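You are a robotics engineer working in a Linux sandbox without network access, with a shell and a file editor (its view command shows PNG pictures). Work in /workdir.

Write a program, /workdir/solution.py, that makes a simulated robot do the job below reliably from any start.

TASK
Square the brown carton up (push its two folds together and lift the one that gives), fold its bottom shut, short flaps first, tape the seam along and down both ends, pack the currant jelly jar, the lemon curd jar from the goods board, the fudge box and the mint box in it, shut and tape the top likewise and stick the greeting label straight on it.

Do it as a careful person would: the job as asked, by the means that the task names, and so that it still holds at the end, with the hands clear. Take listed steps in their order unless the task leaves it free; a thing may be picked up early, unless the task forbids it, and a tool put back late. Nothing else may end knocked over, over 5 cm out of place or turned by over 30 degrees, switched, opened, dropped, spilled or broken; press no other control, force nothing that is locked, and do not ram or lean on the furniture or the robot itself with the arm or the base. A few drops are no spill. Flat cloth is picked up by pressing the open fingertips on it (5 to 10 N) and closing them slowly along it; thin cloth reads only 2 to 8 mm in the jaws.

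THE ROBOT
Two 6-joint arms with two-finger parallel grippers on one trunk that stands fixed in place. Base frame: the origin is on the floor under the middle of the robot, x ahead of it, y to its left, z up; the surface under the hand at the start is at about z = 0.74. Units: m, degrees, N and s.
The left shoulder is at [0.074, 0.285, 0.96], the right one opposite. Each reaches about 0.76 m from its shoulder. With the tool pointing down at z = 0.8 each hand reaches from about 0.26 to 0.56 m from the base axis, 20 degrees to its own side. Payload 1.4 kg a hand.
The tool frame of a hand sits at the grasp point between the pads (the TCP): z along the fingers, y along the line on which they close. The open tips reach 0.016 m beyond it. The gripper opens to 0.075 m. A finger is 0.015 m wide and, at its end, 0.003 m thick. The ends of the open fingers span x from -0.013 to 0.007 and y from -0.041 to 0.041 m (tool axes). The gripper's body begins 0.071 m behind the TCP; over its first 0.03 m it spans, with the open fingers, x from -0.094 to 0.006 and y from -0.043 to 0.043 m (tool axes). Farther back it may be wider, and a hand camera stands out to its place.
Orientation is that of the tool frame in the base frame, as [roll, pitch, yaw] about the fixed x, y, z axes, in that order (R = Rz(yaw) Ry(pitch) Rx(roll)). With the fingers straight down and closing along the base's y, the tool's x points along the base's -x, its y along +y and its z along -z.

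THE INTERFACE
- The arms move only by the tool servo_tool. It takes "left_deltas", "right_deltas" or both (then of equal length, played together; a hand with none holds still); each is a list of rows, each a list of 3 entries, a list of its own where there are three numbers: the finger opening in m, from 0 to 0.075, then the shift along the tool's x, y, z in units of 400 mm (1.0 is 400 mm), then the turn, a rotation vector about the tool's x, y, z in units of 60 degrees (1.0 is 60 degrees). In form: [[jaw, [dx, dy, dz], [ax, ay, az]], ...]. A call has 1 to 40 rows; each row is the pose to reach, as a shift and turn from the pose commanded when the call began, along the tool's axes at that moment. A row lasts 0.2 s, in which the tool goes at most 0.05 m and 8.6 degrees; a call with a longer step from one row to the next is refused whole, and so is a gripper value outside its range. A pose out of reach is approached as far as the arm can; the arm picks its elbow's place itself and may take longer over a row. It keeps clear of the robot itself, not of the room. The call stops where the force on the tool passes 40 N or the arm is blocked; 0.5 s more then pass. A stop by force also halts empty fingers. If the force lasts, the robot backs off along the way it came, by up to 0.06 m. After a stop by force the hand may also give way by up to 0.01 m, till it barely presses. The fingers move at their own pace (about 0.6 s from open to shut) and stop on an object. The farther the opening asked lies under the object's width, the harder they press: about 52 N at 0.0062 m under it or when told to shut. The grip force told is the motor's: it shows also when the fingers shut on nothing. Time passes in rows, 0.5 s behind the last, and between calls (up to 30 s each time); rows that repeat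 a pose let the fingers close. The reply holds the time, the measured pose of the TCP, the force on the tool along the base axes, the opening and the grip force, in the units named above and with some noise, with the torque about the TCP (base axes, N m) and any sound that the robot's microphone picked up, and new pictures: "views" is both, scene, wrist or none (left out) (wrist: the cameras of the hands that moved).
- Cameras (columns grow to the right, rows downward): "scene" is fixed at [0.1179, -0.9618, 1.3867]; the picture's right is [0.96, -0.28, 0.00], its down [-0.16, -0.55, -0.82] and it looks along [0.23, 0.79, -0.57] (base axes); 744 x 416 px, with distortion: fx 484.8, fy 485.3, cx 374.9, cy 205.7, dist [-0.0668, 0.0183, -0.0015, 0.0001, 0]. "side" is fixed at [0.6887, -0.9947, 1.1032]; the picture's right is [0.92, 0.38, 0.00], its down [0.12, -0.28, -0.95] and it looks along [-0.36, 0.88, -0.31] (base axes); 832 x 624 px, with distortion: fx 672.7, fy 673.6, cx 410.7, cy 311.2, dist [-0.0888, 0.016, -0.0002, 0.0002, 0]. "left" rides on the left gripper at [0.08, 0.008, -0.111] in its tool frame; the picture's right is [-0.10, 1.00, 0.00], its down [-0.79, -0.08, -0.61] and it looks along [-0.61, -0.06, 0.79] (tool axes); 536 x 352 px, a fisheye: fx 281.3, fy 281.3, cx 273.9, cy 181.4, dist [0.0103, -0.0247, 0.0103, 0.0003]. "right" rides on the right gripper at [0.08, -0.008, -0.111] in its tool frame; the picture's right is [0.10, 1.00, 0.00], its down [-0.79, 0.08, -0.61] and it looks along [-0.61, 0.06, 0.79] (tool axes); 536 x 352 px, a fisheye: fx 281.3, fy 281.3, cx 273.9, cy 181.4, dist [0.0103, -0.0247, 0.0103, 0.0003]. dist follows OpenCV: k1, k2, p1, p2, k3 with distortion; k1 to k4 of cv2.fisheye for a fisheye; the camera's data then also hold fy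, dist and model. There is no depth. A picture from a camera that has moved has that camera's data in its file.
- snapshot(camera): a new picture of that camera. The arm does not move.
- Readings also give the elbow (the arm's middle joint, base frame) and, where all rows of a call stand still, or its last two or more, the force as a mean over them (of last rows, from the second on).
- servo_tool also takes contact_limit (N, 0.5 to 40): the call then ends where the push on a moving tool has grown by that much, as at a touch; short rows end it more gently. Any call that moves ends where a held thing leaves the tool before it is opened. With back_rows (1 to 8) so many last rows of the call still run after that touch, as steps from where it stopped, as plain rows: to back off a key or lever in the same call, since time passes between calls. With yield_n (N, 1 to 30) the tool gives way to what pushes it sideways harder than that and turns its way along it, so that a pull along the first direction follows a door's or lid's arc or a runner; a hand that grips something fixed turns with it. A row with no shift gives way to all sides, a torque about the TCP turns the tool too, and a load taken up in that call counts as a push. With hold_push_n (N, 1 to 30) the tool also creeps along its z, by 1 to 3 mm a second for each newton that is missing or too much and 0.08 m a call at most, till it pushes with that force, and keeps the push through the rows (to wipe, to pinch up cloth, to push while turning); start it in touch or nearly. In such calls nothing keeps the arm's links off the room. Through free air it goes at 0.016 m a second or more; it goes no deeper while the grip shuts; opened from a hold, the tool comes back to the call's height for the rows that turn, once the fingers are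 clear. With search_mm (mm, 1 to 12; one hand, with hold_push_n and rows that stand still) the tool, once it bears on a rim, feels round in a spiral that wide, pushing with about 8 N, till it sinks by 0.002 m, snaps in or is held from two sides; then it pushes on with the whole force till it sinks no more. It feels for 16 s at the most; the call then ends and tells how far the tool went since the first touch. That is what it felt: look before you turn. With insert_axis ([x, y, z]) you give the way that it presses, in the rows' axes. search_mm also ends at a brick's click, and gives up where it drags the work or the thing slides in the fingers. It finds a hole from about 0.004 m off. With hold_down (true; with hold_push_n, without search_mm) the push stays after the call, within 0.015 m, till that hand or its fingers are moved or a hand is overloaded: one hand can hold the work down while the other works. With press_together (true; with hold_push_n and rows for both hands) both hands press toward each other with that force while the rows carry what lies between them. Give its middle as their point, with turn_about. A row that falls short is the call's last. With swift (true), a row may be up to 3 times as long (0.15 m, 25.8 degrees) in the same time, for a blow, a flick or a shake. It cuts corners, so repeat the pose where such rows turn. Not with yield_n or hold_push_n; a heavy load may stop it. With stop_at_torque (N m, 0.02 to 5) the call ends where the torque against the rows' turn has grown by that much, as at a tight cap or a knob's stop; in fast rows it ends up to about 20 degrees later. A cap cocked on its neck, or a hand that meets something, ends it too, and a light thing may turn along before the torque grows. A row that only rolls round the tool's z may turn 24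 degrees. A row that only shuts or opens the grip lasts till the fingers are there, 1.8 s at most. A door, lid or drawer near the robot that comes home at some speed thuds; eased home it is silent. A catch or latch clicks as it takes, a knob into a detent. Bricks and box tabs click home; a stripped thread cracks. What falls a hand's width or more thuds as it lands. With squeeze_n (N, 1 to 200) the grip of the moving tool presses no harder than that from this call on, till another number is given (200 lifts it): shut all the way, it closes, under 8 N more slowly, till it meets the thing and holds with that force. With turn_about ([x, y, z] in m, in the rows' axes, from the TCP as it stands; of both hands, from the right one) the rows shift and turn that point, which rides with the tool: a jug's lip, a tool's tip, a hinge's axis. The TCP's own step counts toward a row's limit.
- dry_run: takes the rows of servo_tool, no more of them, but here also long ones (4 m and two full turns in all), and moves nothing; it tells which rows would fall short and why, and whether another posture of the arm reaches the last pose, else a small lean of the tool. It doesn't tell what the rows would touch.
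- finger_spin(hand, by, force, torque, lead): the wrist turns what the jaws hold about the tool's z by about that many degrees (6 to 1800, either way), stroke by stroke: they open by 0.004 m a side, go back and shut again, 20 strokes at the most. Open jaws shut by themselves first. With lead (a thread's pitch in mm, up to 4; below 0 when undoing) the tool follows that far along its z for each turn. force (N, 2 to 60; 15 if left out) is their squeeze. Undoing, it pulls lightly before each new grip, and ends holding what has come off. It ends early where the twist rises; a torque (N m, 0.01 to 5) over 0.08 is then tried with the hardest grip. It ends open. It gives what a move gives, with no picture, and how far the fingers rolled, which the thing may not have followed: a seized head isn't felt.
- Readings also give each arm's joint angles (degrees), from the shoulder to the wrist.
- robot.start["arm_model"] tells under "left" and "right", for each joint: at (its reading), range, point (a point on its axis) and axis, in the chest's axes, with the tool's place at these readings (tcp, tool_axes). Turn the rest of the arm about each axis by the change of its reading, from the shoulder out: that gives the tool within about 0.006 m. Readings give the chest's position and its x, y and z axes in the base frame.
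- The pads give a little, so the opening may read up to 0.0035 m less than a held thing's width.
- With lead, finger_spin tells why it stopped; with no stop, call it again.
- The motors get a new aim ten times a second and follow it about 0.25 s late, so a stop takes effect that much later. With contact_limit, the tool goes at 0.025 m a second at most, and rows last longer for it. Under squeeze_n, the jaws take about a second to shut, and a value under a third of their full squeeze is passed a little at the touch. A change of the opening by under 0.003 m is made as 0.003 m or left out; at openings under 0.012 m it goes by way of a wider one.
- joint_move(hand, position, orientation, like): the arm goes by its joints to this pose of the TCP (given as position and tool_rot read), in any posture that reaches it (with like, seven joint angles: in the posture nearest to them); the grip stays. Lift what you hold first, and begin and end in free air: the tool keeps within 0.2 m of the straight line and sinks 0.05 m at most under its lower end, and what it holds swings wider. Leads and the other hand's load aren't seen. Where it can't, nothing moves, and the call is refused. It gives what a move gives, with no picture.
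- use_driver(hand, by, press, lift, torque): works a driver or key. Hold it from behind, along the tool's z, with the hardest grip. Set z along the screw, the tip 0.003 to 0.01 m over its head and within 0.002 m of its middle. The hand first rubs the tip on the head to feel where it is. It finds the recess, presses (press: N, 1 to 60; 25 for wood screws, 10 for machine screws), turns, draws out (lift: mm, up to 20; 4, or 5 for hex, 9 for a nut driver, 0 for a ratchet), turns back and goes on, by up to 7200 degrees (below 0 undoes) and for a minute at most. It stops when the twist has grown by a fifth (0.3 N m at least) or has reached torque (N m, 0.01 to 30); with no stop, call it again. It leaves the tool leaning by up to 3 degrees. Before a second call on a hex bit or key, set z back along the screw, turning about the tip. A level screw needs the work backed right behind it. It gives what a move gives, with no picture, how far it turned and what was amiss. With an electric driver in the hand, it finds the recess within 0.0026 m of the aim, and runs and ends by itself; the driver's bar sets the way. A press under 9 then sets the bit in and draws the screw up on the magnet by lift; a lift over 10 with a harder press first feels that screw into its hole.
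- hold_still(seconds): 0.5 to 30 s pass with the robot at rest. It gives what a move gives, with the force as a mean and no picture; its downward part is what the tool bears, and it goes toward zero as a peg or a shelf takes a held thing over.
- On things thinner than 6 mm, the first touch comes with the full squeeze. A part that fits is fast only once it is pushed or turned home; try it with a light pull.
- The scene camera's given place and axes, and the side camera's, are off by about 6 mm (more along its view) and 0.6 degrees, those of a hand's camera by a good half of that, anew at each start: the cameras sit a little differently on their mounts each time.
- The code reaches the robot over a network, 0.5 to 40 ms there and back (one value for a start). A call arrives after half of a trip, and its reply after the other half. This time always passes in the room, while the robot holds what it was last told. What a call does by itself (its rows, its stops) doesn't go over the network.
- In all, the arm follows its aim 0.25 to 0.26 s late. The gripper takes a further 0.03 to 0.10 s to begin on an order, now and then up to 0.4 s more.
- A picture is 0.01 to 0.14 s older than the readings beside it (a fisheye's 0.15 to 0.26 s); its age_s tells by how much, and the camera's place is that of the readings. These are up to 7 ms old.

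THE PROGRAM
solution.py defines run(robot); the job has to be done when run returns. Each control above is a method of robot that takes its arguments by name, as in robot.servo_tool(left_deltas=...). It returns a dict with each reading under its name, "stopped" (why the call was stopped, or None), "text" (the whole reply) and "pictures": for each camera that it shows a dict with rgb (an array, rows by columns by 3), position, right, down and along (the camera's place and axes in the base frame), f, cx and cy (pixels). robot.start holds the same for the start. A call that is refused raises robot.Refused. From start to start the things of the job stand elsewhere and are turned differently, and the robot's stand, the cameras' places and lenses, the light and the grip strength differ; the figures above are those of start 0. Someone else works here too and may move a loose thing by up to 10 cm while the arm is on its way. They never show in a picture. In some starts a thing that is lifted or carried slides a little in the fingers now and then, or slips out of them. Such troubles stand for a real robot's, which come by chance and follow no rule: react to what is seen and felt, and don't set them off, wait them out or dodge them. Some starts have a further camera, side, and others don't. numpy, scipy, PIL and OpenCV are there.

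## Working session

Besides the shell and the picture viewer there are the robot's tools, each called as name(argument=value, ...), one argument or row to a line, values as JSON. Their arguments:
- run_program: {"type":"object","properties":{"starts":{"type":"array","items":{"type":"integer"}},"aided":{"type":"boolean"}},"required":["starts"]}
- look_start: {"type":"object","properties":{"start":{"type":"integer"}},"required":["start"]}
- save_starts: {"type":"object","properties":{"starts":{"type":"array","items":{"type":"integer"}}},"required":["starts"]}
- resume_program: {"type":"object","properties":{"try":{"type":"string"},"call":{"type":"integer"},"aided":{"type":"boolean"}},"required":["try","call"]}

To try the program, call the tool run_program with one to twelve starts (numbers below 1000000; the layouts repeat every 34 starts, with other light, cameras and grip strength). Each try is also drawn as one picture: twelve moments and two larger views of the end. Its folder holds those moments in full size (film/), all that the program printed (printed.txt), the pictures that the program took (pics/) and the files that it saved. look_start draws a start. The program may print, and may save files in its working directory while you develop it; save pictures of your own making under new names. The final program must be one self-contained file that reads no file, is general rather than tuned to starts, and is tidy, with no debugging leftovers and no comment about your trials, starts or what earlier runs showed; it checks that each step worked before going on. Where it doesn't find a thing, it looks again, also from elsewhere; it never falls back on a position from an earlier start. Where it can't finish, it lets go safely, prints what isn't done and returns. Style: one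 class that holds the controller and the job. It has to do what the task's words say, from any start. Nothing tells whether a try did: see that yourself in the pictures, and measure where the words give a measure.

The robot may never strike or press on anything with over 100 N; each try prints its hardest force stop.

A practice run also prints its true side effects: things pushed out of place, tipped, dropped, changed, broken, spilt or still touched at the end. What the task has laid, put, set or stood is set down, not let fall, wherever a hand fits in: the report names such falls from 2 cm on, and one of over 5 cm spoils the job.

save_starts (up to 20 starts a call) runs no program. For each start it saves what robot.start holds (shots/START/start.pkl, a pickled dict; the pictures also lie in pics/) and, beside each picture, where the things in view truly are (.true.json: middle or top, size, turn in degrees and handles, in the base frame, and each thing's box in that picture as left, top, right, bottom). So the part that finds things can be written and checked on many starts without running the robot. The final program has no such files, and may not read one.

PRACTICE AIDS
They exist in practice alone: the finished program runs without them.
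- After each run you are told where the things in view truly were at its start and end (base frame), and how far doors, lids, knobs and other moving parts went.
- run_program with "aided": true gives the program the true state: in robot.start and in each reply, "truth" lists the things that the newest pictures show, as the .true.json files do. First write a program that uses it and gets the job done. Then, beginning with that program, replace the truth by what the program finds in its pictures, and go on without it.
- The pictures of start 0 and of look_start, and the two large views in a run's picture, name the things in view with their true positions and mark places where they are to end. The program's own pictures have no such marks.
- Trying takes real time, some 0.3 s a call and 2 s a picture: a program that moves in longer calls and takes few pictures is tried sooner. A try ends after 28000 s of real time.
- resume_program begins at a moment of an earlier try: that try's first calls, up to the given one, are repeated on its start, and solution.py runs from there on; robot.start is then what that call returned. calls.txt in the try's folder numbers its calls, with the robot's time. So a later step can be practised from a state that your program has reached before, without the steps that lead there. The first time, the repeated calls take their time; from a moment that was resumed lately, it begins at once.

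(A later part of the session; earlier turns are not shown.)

View /workdir/tmp/m1.png

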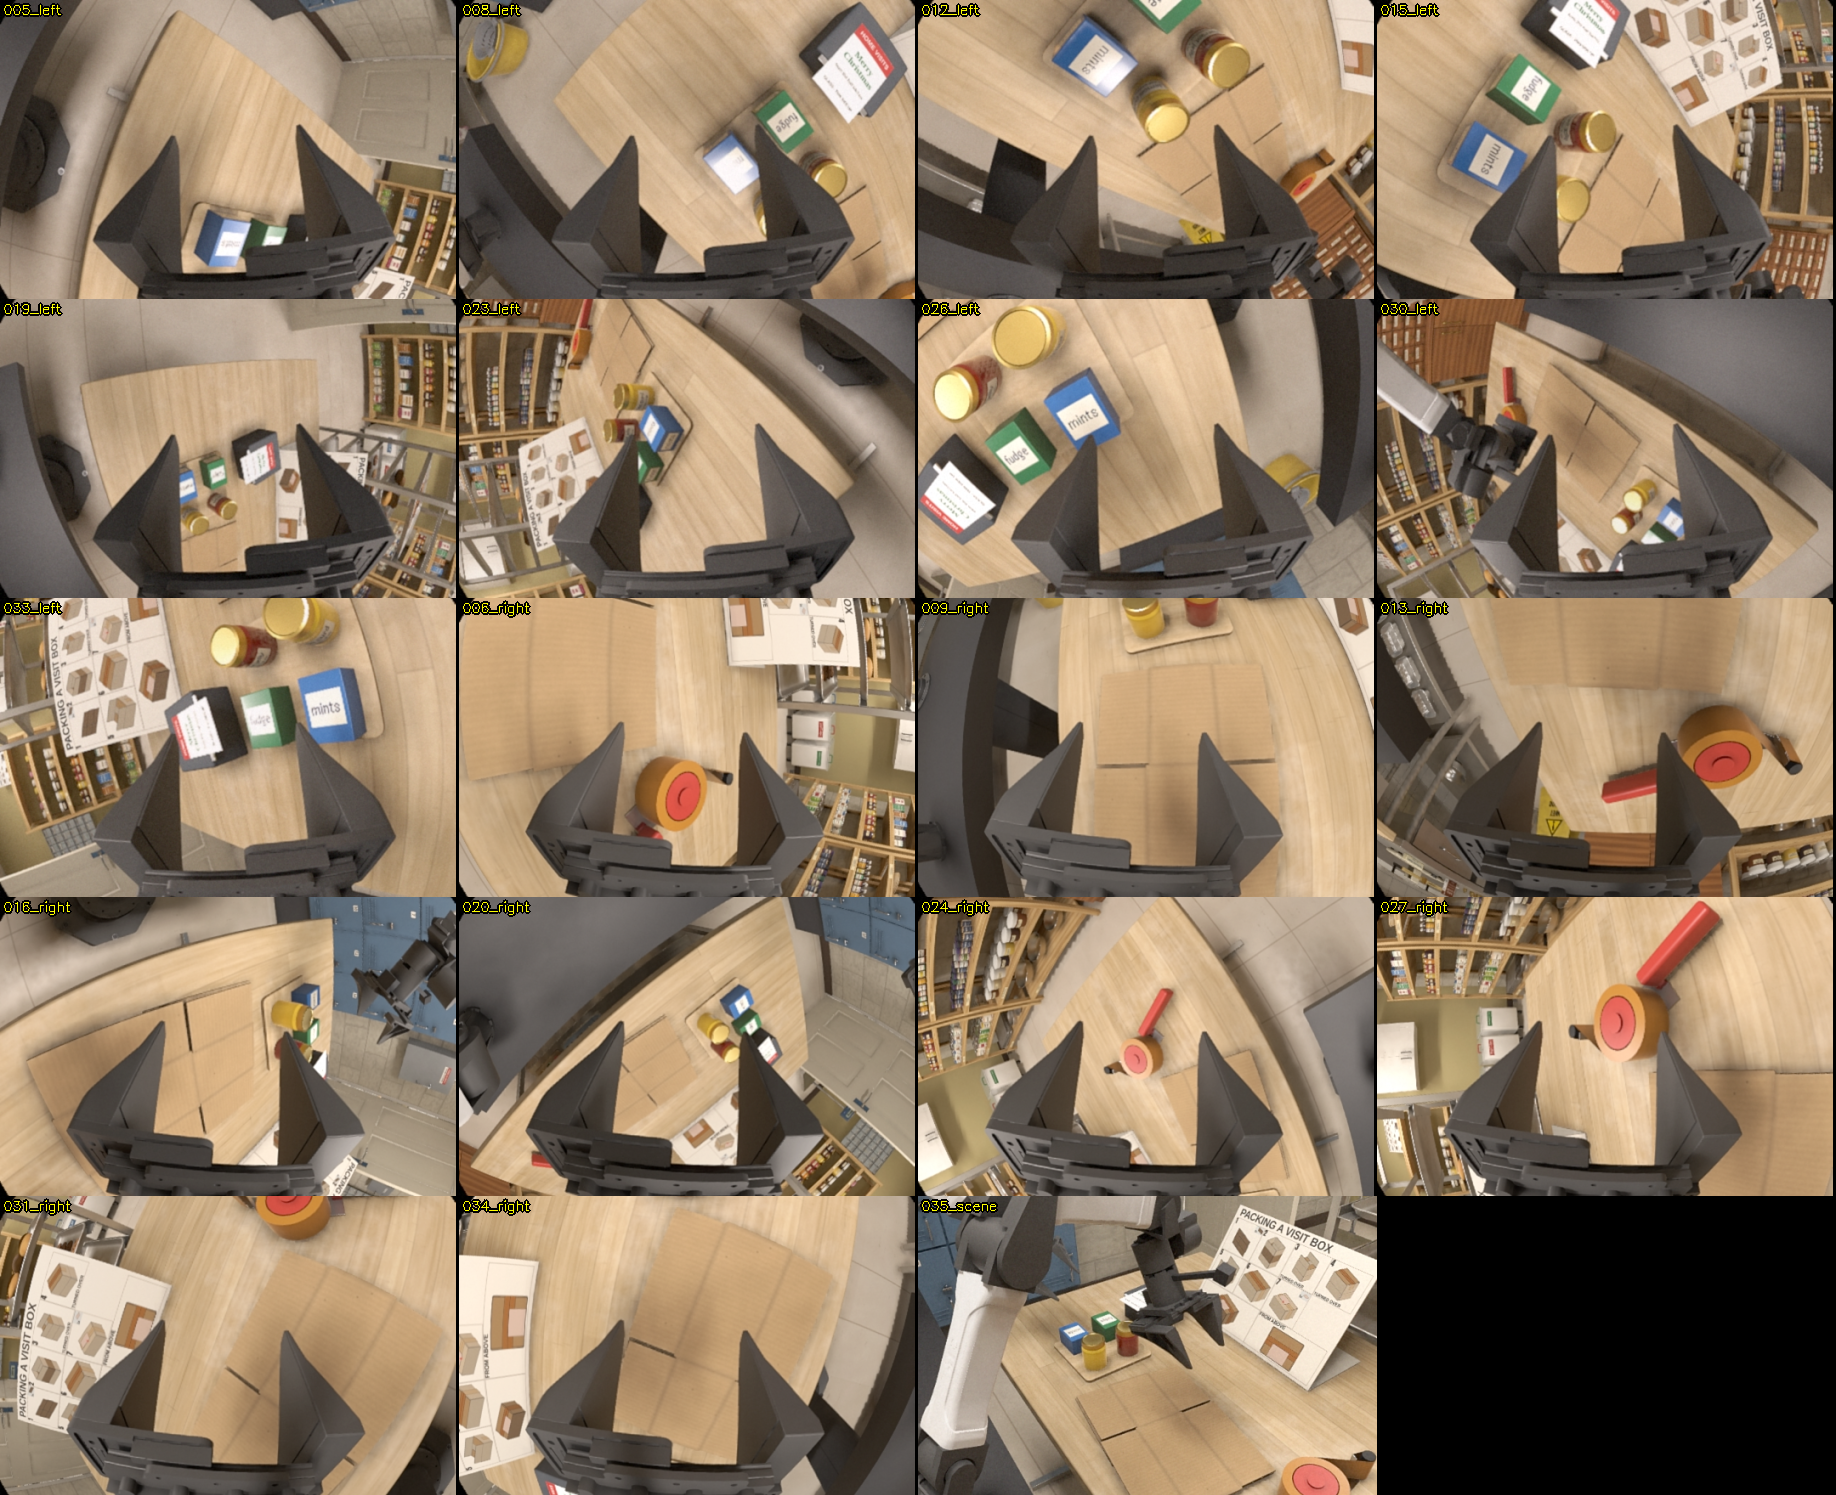

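```bash
cd /workdir; ls; ls src dev
```

```text
dev
pics
runs
shots
solution.py
src
start0
tmp
dev:
__pycache__
ba.py
ba2.py
ba3.py
build.py
dry.py
dryq.py
e_square.py
exp.py
lay.py
lib.py
mont.py
packer.py
show.py
t1.py
t10.py
t11.py
t12.py
t13.py
t14.py
t15.py
t16.py
t2.py
t20.py
t21.py
t22.py
t23.py
t3.py
t4.py
t5.py
t6.py
t7.py
t8.py
t9.py
tab.py
tab2.py

src:
00_head.py
10_kin.py
20_move.py
30_cam.py
40_cal.py
99_tail.py
```

```bash
cd /workdir; cat src/00_head.py src/10_kin.py
```

```text
"""Erect, tape, pack, seal and label a carton with a two-armed robot.

All planning is done in true base coordinates. The joint readings carry constant offsets, which are
measured from overlapping pictures at the outset and are taken out of every reading and command.
"""
import itertools
from types import SimpleNamespace

import cv2
import numpy as np
from scipy import sparse
from scipy.linalg import block_diag
from scipy.optimize import least_squares
from scipy.spatial.transform import Rotation

HANDS = ("left", "right")
SIDE = {"left": -1.0, "right": 1.0}
TABLE = 0.74
EX, EY, UP = np.eye(3)
DOWN = np.diag([-1.0, 1.0, -1.0])

# The arm: link lengths (m), the forearm's crook, the TCP seen from the wrist's centre, joint ranges.
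UPPER_ARM, FOREARM, WRIST, CROOK = 0.264, 0.2522, 0.074, np.radians(13.76)
SHOULDER_OUT, SHOULDER_Z = 0.02, 0.96
WRIST_TO_TCP = np.array([0.044, 0.0, 0.1662])
JOINT_RANGE = np.radians([[-148, 173], [-88, 118], [2, 175], [-88, 88], [2, 178], [-118, 118]])
WORKING_RANGE = np.radians([[-110, 120], [-88, 118], [30, 175], [-88, 88], [12, 168], [-118, 118]])
JOINT_STIFFNESS = np.array([80.0, 80.0, 80.0, 10.0, 10.0, 10.0])
JOINT_FLEX = np.radians([0.0, 0.04, 0.04, 0.45, 0.9, 0.0])
JOINT_PLAY = np.radians([0.13, 0.04, 0.02, 0.02, 0.04, 0.03])
JOINT_LAG = np.radians([0.17, 0.45, 0.43, 0.33, 0.3, 0.3])
TIP = 0.015
OPEN = 0.075

# Postures (degrees) high over the table whose pictures overlap and tell the joints' offsets apart.
SURVEY = {
    "left": [(46, 22, 110, 69, 131, 6), (32, 29, 80, 73, 113, -91), (31, 22, 94, 48, 81, -92),
             (40, 10, 133, -16, 111, -95), (26, -20, 97, 74, 123, -64), (-33, 22, 116, 76, 45, -11),
             (21, 31, 87, 71, 85, 96), (37, -22, 110, 66, 57, 71), (13, 5, 138, -10, 71, 94)],
    "right": [(-35, 13, 128, 6, 47, 68), (-11, 33, 94, 68, 46, 89), (-15, 33, 82, 70, 101, 87),
              (-21, 25, 107, 76, 50, -22), (58, -32, 107, 76, 89, 91), (-19, -24, 103, 73, 120, -70),
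              (-2, 12, 134, -11, 133, -76), (21, 7, 126, 12, 131, -91), (16, 33, 75, 70, 115, -84)],
}


class Unfinished(Exception):
    """A step did not work and cannot be mended."""


def unit(v):
    v = np.asarray(v, float)
    return v / np.linalg.norm(v, axis=-1, keepdims=True)


def rotation(vector):
    return Rotation.from_rotvec(np.asarray(vector, float)).as_matrix()


def rotvec(matrix):
    return Rotation.from_matrix(matrix).as_rotvec()


def spin(axis, degrees):
    """Rotation about coordinate axis 0, 1 or 2; degrees may be an array."""
    a = np.radians(degrees)
    out = np.zeros(np.shape(a) + (3, 3))
    i, j = (axis + 1) % 3, (axis + 2) % 3
    out[..., axis, axis] = 1
    out[..., i, i] = out[..., j, j] = np.cos(a)
    out[..., j, i] = np.sin(a)
    out[..., i, j] = -np.sin(a)
    return out


def pose(position=(0, 0, 0), matrix=np.eye(3)):
    position, matrix = np.asarray(position, float), np.asarray(matrix, float)
    out = np.zeros(np.broadcast_shapes(position.shape[:-1], matrix.shape[:-2]) + (4, 4))
    out[..., :3, :3], out[..., :3, 3], out[..., 3, 3] = matrix, position, 1
    return out


def inverse(frame):
    return np.linalg.inv(frame)


def place(frame, points):
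    """Points given in a frame, in the frame's parent."""
    return np.asarray(points, float) @ frame[:3, :3].T + frame[:3, 3]


def shifted(frame, by):
    out = np.array(frame)
    out[..., :3, 3] += by
    return out


def blend(a, b, t):
    turn = rotation(rotvec(b[:3, :3] @ a[:3, :3].T) * t)
    return pose(a[:3, 3] + (b[:3, 3] - a[:3, 3]) * t, turn @ a[:3, :3])


def aim(z, x):
    """Tool axes with the fingers along z and the flat side as near to x as that allows."""
    z = unit(z)
    y = unit(np.cross(z, x))
    return np.stack([np.cross(y, z), y, np.broadcast_to(z, y.shape)], -1)


def attitude(yaw=0.0, pitch=0.0, roll=0.0, lean=0.0):
    """Tool axes: fingers down, pitched toward the heading yaw, leaned sideways, rolled about themselves."""
    return spin(2, yaw) @ spin(1, -np.asarray(pitch)) @ spin(0, lean) @ DOWN @ spin(2, roll)


def tip_at(point, axes):
    """Tool pose that has the fingertips at a point."""
    return pose(np.asarray(point, float) - TIP * axes[..., 2], axes)


def heading(v):
    return np.degrees(np.arctan2(v[1], v[0]))


def wrap(degrees, period=360.0):
    return (degrees + period / 2) % period - period / 2


def block(frame, size, rounding=0.0):
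    """An obstacle: a box about a frame, its upright edges rounded."""
    return SimpleNamespace(frame=frame, half=np.asarray(size, float) / 2, rounding=rounding)


class CartonPacker:
    """The controller and the job."""

    def __init__(self, robot):
        self.robot = robot
        self.reply = robot.start
        self.base = {h: np.array([0.06, -0.3 * SIDE[h], 0.0]) for h in HANDS}
        self.offset = {h: np.zeros(6) for h in HANDS}
        self.stand = {h: np.eye(4) for h in HANDS}
        self.load = {h: None for h in HANDS}
        self.sense = {h: np.zeros(6) for h in HANDS}
        self.push = {h: np.zeros(3) for h in HANDS}
        self.bearing = {h: TIP * UP for h in HANDS}
        self.sent = {h: self.read_pose(h) for h in HANDS}
        self.goal = {h: self.joints(h) for h in HANDS}
        self.trim = {h: np.zeros(6) for h in HANDS}
        self.jaw = {h: OPEN for h in HANDS}
        self.mount = {}
        self.fixed = {}
        self.obstacles = {
            "table": block(pose([0.6, 0, TABLE - 0.1]), [0.9, 2.0, 0.2]),
            "plate": block(pose([0.04, 0, 0.851]), [0.264, 1.0, 0.076]),
            "left shoulder": block(pose(self.base["left"] + 0.92 * UP), [0.15, 0.15, 0.16], 0.075),
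            "right shoulder": block(pose(self.base["right"] + 0.92 * UP), [0.15, 0.15, 0.16], 0.075),
            "mast": block(pose([0.0, 0, 1.3]), [0.07, 0.07, 0.9], 0.035),
        }

    # ------------------------------------------------------------------ kinematics

    def chain(self, hand, q):
        """Tool pose, joint places and joint axes for joint angles of any leading shape."""
        q = np.asarray(q, float)
        side, d = SIDE[hand], np.degrees(q)
        turn = spin(2, side * d[..., 0])
        out, across = turn[..., 0], turn[..., 1]

        def link(length, angle):
            return length * (np.sin(angle)[..., None] * out + np.cos(angle)[..., None] * UP)

        shoulder = self.base[hand] + SHOULDER_OUT * out + SHOULDER_Z * UP
        elbow = shoulder + link(UPPER_ARM, q[..., 1])
        wrist = elbow + link(FOREARM, q[..., 1] + q[..., 2] - CROOK)
        centre = wrist + link(WRIST, q[..., 1:4].sum(-1))
        pitched = turn @ spin(1, d[..., 1:4].sum(-1) - 180)
        axes = pitched @ spin(0, side * (90 - d[..., 4])) @ DOWN @ spin(2, side * d[..., 5])
        places = np.stack([shoulder - SHOULDER_OUT * out, shoulder, elbow, wrist, centre, centre], -2)
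        turns = np.stack([side * turn[..., 2], across, across, across, -side * pitched[..., 0], side * axes[..., 2]], -2)
        stand = self.stand[hand]
        return stand @ pose(centre + axes @ WRIST_TO_TCP, axes), place(stand, places), turns @ stand[:3, :3].T

    def forward(self, hand, q):
        return self.chain(hand, q)[0]

    def solve(self, hand, tool):
        """Joint angles for tool poses, and how far (degrees) they stay inside their ranges."""
        tool = inverse(self.stand[hand]) @ tool
        side, axes = SIDE[hand], tool[..., :3, :3]
        centre = tool[..., :3, 3] - axes @ WRIST_TO_TCP - self.base[hand]
        azimuth = np.arctan2(centre[..., 1], centre[..., 0])
        local = np.swapaxes(spin(2, np.degrees(azimuth)), -1, -2) @ axes
        q5 = np.arccos(np.clip(side * local[..., 1, 2], -1, 1))
        pitch = np.arctan2(local[..., 0, 2], local[..., 2, 2]) % (2 * np.pi)
        r = np.hypot(centre[..., 0], centre[..., 1]) - SHOULDER_OUT - WRIST * np.sin(pitch)
        z = centre[..., 2] - SHOULDER_Z - WRIST * np.cos(pitch)
        cosine = (r * r + z * z - UPPER_ARM ** 2 - FOREARM ** 2) / (2 * UPPER_ARM * FOREARM)
        bend = np.arccos(np.clip(cosine, -1, 1))
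        q2 = np.arctan2(r, z) - np.arctan2(FOREARM * np.sin(bend), UPPER_ARM + FOREARM * np.cos(bend))
        rest = spin(1, np.degrees(pitch) - 180) @ spin(0, side * (90 - np.degrees(q5))) @ DOWN
        roll = np.swapaxes(rest, -1, -2) @ local
        q6 = side * np.arctan2(roll[..., 1, 0], roll[..., 0, 0])
        q = np.stack([side * azimuth, q2, bend + CROOK, pitch - q2 - bend - CROOK, q5, q6], -1)
        read = q - self.offset[hand]
        margin = np.degrees(np.minimum(read - WORKING_RANGE[:, 0], WORKING_RANGE[:, 1] - read).min(-1))
        return q, margin - 200 * np.maximum(cosine - 1, 0)

    def jacobian(self, hand, q):
        tool, places, turns = self.chain(hand, q)
        return np.vstack([np.cross(turns, tool[:3, 3] - places).T, turns.T])

    def read_pose(self, hand):
        turn = Rotation.from_euler("xyz", self.reply[hand + "_tool_rot"], degrees=True)
        return pose(self.reply[hand + "_position"], turn.as_matrix())

    def joints(self, hand):
        """True joint angles now."""
        read = self.solve(hand, self.stand[hand] @ self.read_pose(hand))[0]
        return read + self.offset[hand] + self.give(hand, read)

    def give(self, hand, q):
        """What the joints yield beyond their motors, to weight and to play."""
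        tool, places, turns = self.chain(hand, q)
        weights = [(1.2, (places[1] + places[2]) / 2, 1), (1.0, (places[2] + places[3]) / 2, 2),
                   (0.6, places[4], 3), (0.8, place(tool, [-0.03, 0, -0.1]), 5)]
        torque = sum(-9.81 * mass * np.cross(turns, centre - places)[:, 2] * (np.arange(6) <= last)
                     for mass, centre, last in weights)
        return JOINT_FLEX * (torque - self.burden(hand, q)) - JOINT_PLAY * self.sense[hand]

    def burden(self, hand, q):
        """Joint torques that bear the hand's load and make its push."""
        tool, places, turns = self.chain(hand, q)
        forces = [(self.push[hand], self.bearing[hand])]
        if self.load[hand] is not None:
            forces.append((9.81 * self.load[hand].mass * UP, self.load[hand].centre))
        return sum(np.cross(turns, place(tool, point) - places) @ force for force, point in forces)

    def tool(self, hand):
        """True tool pose now."""
        return self.forward(hand, self.joints(hand))

    def aimed(self, hand):
        """The tool pose last asked for."""
        return self.forward(hand, self.goal[hand])

    def width(self, hand):
        return self.reply[hand + "_width"]

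    # ------------------------------------------------------------------ clearance

    @staticmethod
    def hand_balls(jaw):
        """Balls (x, y, z, radius in tool axes) that cover the gripper; the fingertips come first."""
        finger = [(0, 0.0015, 0.012, 0.003), (-0.004, 0.0015, 0.004, 0.004), (0.002, 0.002, -0.008, 0.004),
                  (-0.018, 0.002, -0.008, 0.004), (0, 0.003, -0.022, 0.006), (-0.015, 0.003, -0.022, 0.006),
                  (-0.031, 0.003, -0.022, 0.006)]
        finger += [(x, 0.009, -0.04, 0.009) for x in (-0.003, -0.025, -0.047)]
        finger += [(x, 0.019, -0.058, 0.01) for x in np.linspace(-0.004, -0.084, 5)]
        balls = [(x, s * (jaw / 2 + y), z, r) for x, y, z, r in finger for s in (-1, 1)]
        balls += [(x, y, -0.07, 0.012) for x in np.linspace(-0.006, -0.082, 4) for y in (-0.032, 0, 0.032)]
        balls += [(-0.085, 0, -0.097, 0.015)] + [(-0.044, 0, z, 0.031) for z in (-0.1, -0.13, -0.16)]
        balls += [(x, 0, -0.122, 0.009) for x in (0, 0.02, 0.04, 0.06)] + [(0.087, 0, -0.12, 0.02)]
        return np.array(balls)

    def arm_balls(self, hand, q, jaw=None, skip=0):
        """Centres and radii of balls that cover the hand, its load and the arm."""
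        tool, places, turns = self.chain(hand, q)
        local = self.hand_balls(self.jaw[hand] if jaw is None else jaw)[skip:]
        if self.load[hand] is not None:
            local = np.vstack([local, self.load[hand].balls])
        centres = np.einsum("...ij,nj->...ni", tool[..., :3, :3], local[:, :3]) + tool[..., None, :3, 3]
        shoulder, elbow, wrist, centre = (places[..., i, :] for i in range(1, 5))
        motor = -SIDE[hand] * turns[..., 4, :]
        arm = [(centre + 0.045 * motor, 0.036), (centre + 0.068 * motor, 0.035), (wrist, 0.045),
               ((wrist + centre) / 2, 0.035), ((shoulder + elbow) / 2, 0.04)]
        arm += [(elbow + (wrist - elbow) * t, 0.05) for t in (0, 0.25, 0.5, 0.75)]
        return (np.concatenate([centres, np.stack([p for p, _ in arm], -2)], -2),
                np.r_[local[:, 3], [r for _, r in arm]])

    @staticmethod
    def distance(points, box):
        p = np.abs((points - box.frame[:3, 3]) @ box.frame[:3, :3]) - box.half
        flat = p[..., :2] + box.rounding
        flat = np.linalg.norm(np.maximum(flat, 0), axis=-1) + np.minimum(flat.max(-1), 0) - box.rounding
        return np.hypot(np.maximum(flat, 0), np.maximum(p[..., 2], 0)) + np.minimum(np.maximum(flat, p[..., 2]), 0)

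    def clearance(self, hand, q, jaw=None, skip=0, ignore=(), other=True, extra=()):
        """Least distance of an arm from the obstacles and the other arm; skip leaves out the first balls."""
        centres, radii = self.arm_balls(hand, q, jaw, skip)
        boxes = [box for name, box in self.obstacles.items() if not name.startswith(tuple(ignore))]
        gap = np.min([(self.distance(centres, box) - radii).min(-1) for box in boxes + list(extra)], 0)
        if other is not False:
            mate = HANDS[1 - HANDS.index(hand)]
            theirs, sizes = self.arm_balls(mate, self.goal[mate] if other is True else other, skip=14)
            big, large = radii > 0.009, sizes > 0.009
            apart = np.linalg.norm(centres[..., big, None, :] - theirs[..., None, large, :], axis=-1)
            gap = np.minimum(gap, (apart - radii[big, None] - sizes[large]).min((-1, -2)) - 0.01)
        return gap

    def choose(self, hand, tools, cost=0.0, enough=0.02, **options):
        """Index and worth (m of clearance, roughly) of the best of several pose sequences [option, step]."""
        q, margin = self.solve(hand, tools)
        margin = margin.min(-1)
        jump = np.degrees(np.abs(np.diff(q, axis=1)).max((1, 2))) if q.shape[1] > 1 else 0 * margin
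        worth = np.minimum(margin - 10, 0) * 0.0015 - cost - (margin < 1.5) - (jump > 120)
        best, best_worth = int(np.argmax(worth)), -np.inf
        order = np.argsort(-worth)
        for start in range(0, len(order), 40):
            part = order[start:start + 40]
            if worth[part[0]] + enough <= best_worth:
                break
            total = worth[part] + np.minimum(self.clearance(hand, q[part], **options).min(-1), enough)
            if total.max() > best_worth:
                best, best_worth = int(part[np.argmax(total)]), total.max()
        return best, best_worth + np.broadcast_to(cost, worth.shape)[best]

    def route(self, hand, target, **options):
        """Joint-space corners of a clear way from the present goal to the target joints."""
        ends = np.array([self.goal[hand], target])
        gaps, tips = self.clearance(hand, ends, **options), self.forward(hand, ends)[:, :3, 3]
        low = np.minimum(WORKING_RANGE[:, 0] + self.offset[hand] + 0.05, ends.min(0))
        high = np.maximum(WORKING_RANGE[:, 1] + self.offset[hand] - 0.05, ends.max(0))
        rng = np.random.default_rng(0)

        def advance(a, b, room):
            """How far the straight way from a to b is clear; close to either end less room will do."""
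            q = np.linspace(a, b, int(np.abs(b - a).max() / 0.04) + 2)
            away = np.linalg.norm(self.forward(hand, q)[:, None, :3, 3] - tips, axis=-1)
            want = np.minimum(room, (gaps - 0.002 + 0.15 * away).min(1))
            blocked = np.flatnonzero(self.clearance(hand, q, **options) < want)
            return b if not len(blocked) else q[max(blocked[0] - 2, 0)]

        def backed_off(q, back, up):
            tool = self.forward(hand, q)
            moved, margin = self.solve(hand, shifted(tool, up * UP - back * tool[:3, 2]))
            return moved if margin > 1 else q

        def searched(room):
            steps = [(0, 0.04), (0.04, 0), (0.03, 0.08), (0.1, 0), (0.04, 0.15), (0.06, 0.24)]
            trees = [[[q]] + [[q, advance(q, backed_off(q, *step), room)] for step in steps] for q in ends]
            for first, last in sorted(itertools.product(*trees), key=lambda ways: len(ways[0]) + len(ways[1])):
                if advance(first[-1], last[-1], room) is last[-1]:
                    return first + last[::-1]
            for turn in range(400):
                wish = np.clip(ends[0] + (ends[1] - ends[0]) * rng.uniform(0, 1, 6) + rng.normal(0, 0.5, 6), low, high)
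                for tree in trees[::1 if turn % 2 else -1]:
                    way = min(tree, key=lambda way: np.linalg.norm((way[-1] - wish) * [3, 3, 2, 1, 1, 0.6]))
                    wish, aimed = advance(way[-1], wish, room), wish
                    tree.append(way + [wish])
                if wish is aimed:
                    return trees[0][-1] + trees[1][-1][-2::-1]
            return None

        for room in (0.025, 0.012):
            corners = searched(room)
            if corners:
                way = [corners.pop(0)]
                while corners:
                    last = max(i for i, q in enumerate(corners) if i == 0 or advance(way[-1], q, room) is q)
                    way, corners = way + [corners[last]], corners[last + 1:]
                return way
        raise Unfinished(f"the {hand} arm has no clear way")
```

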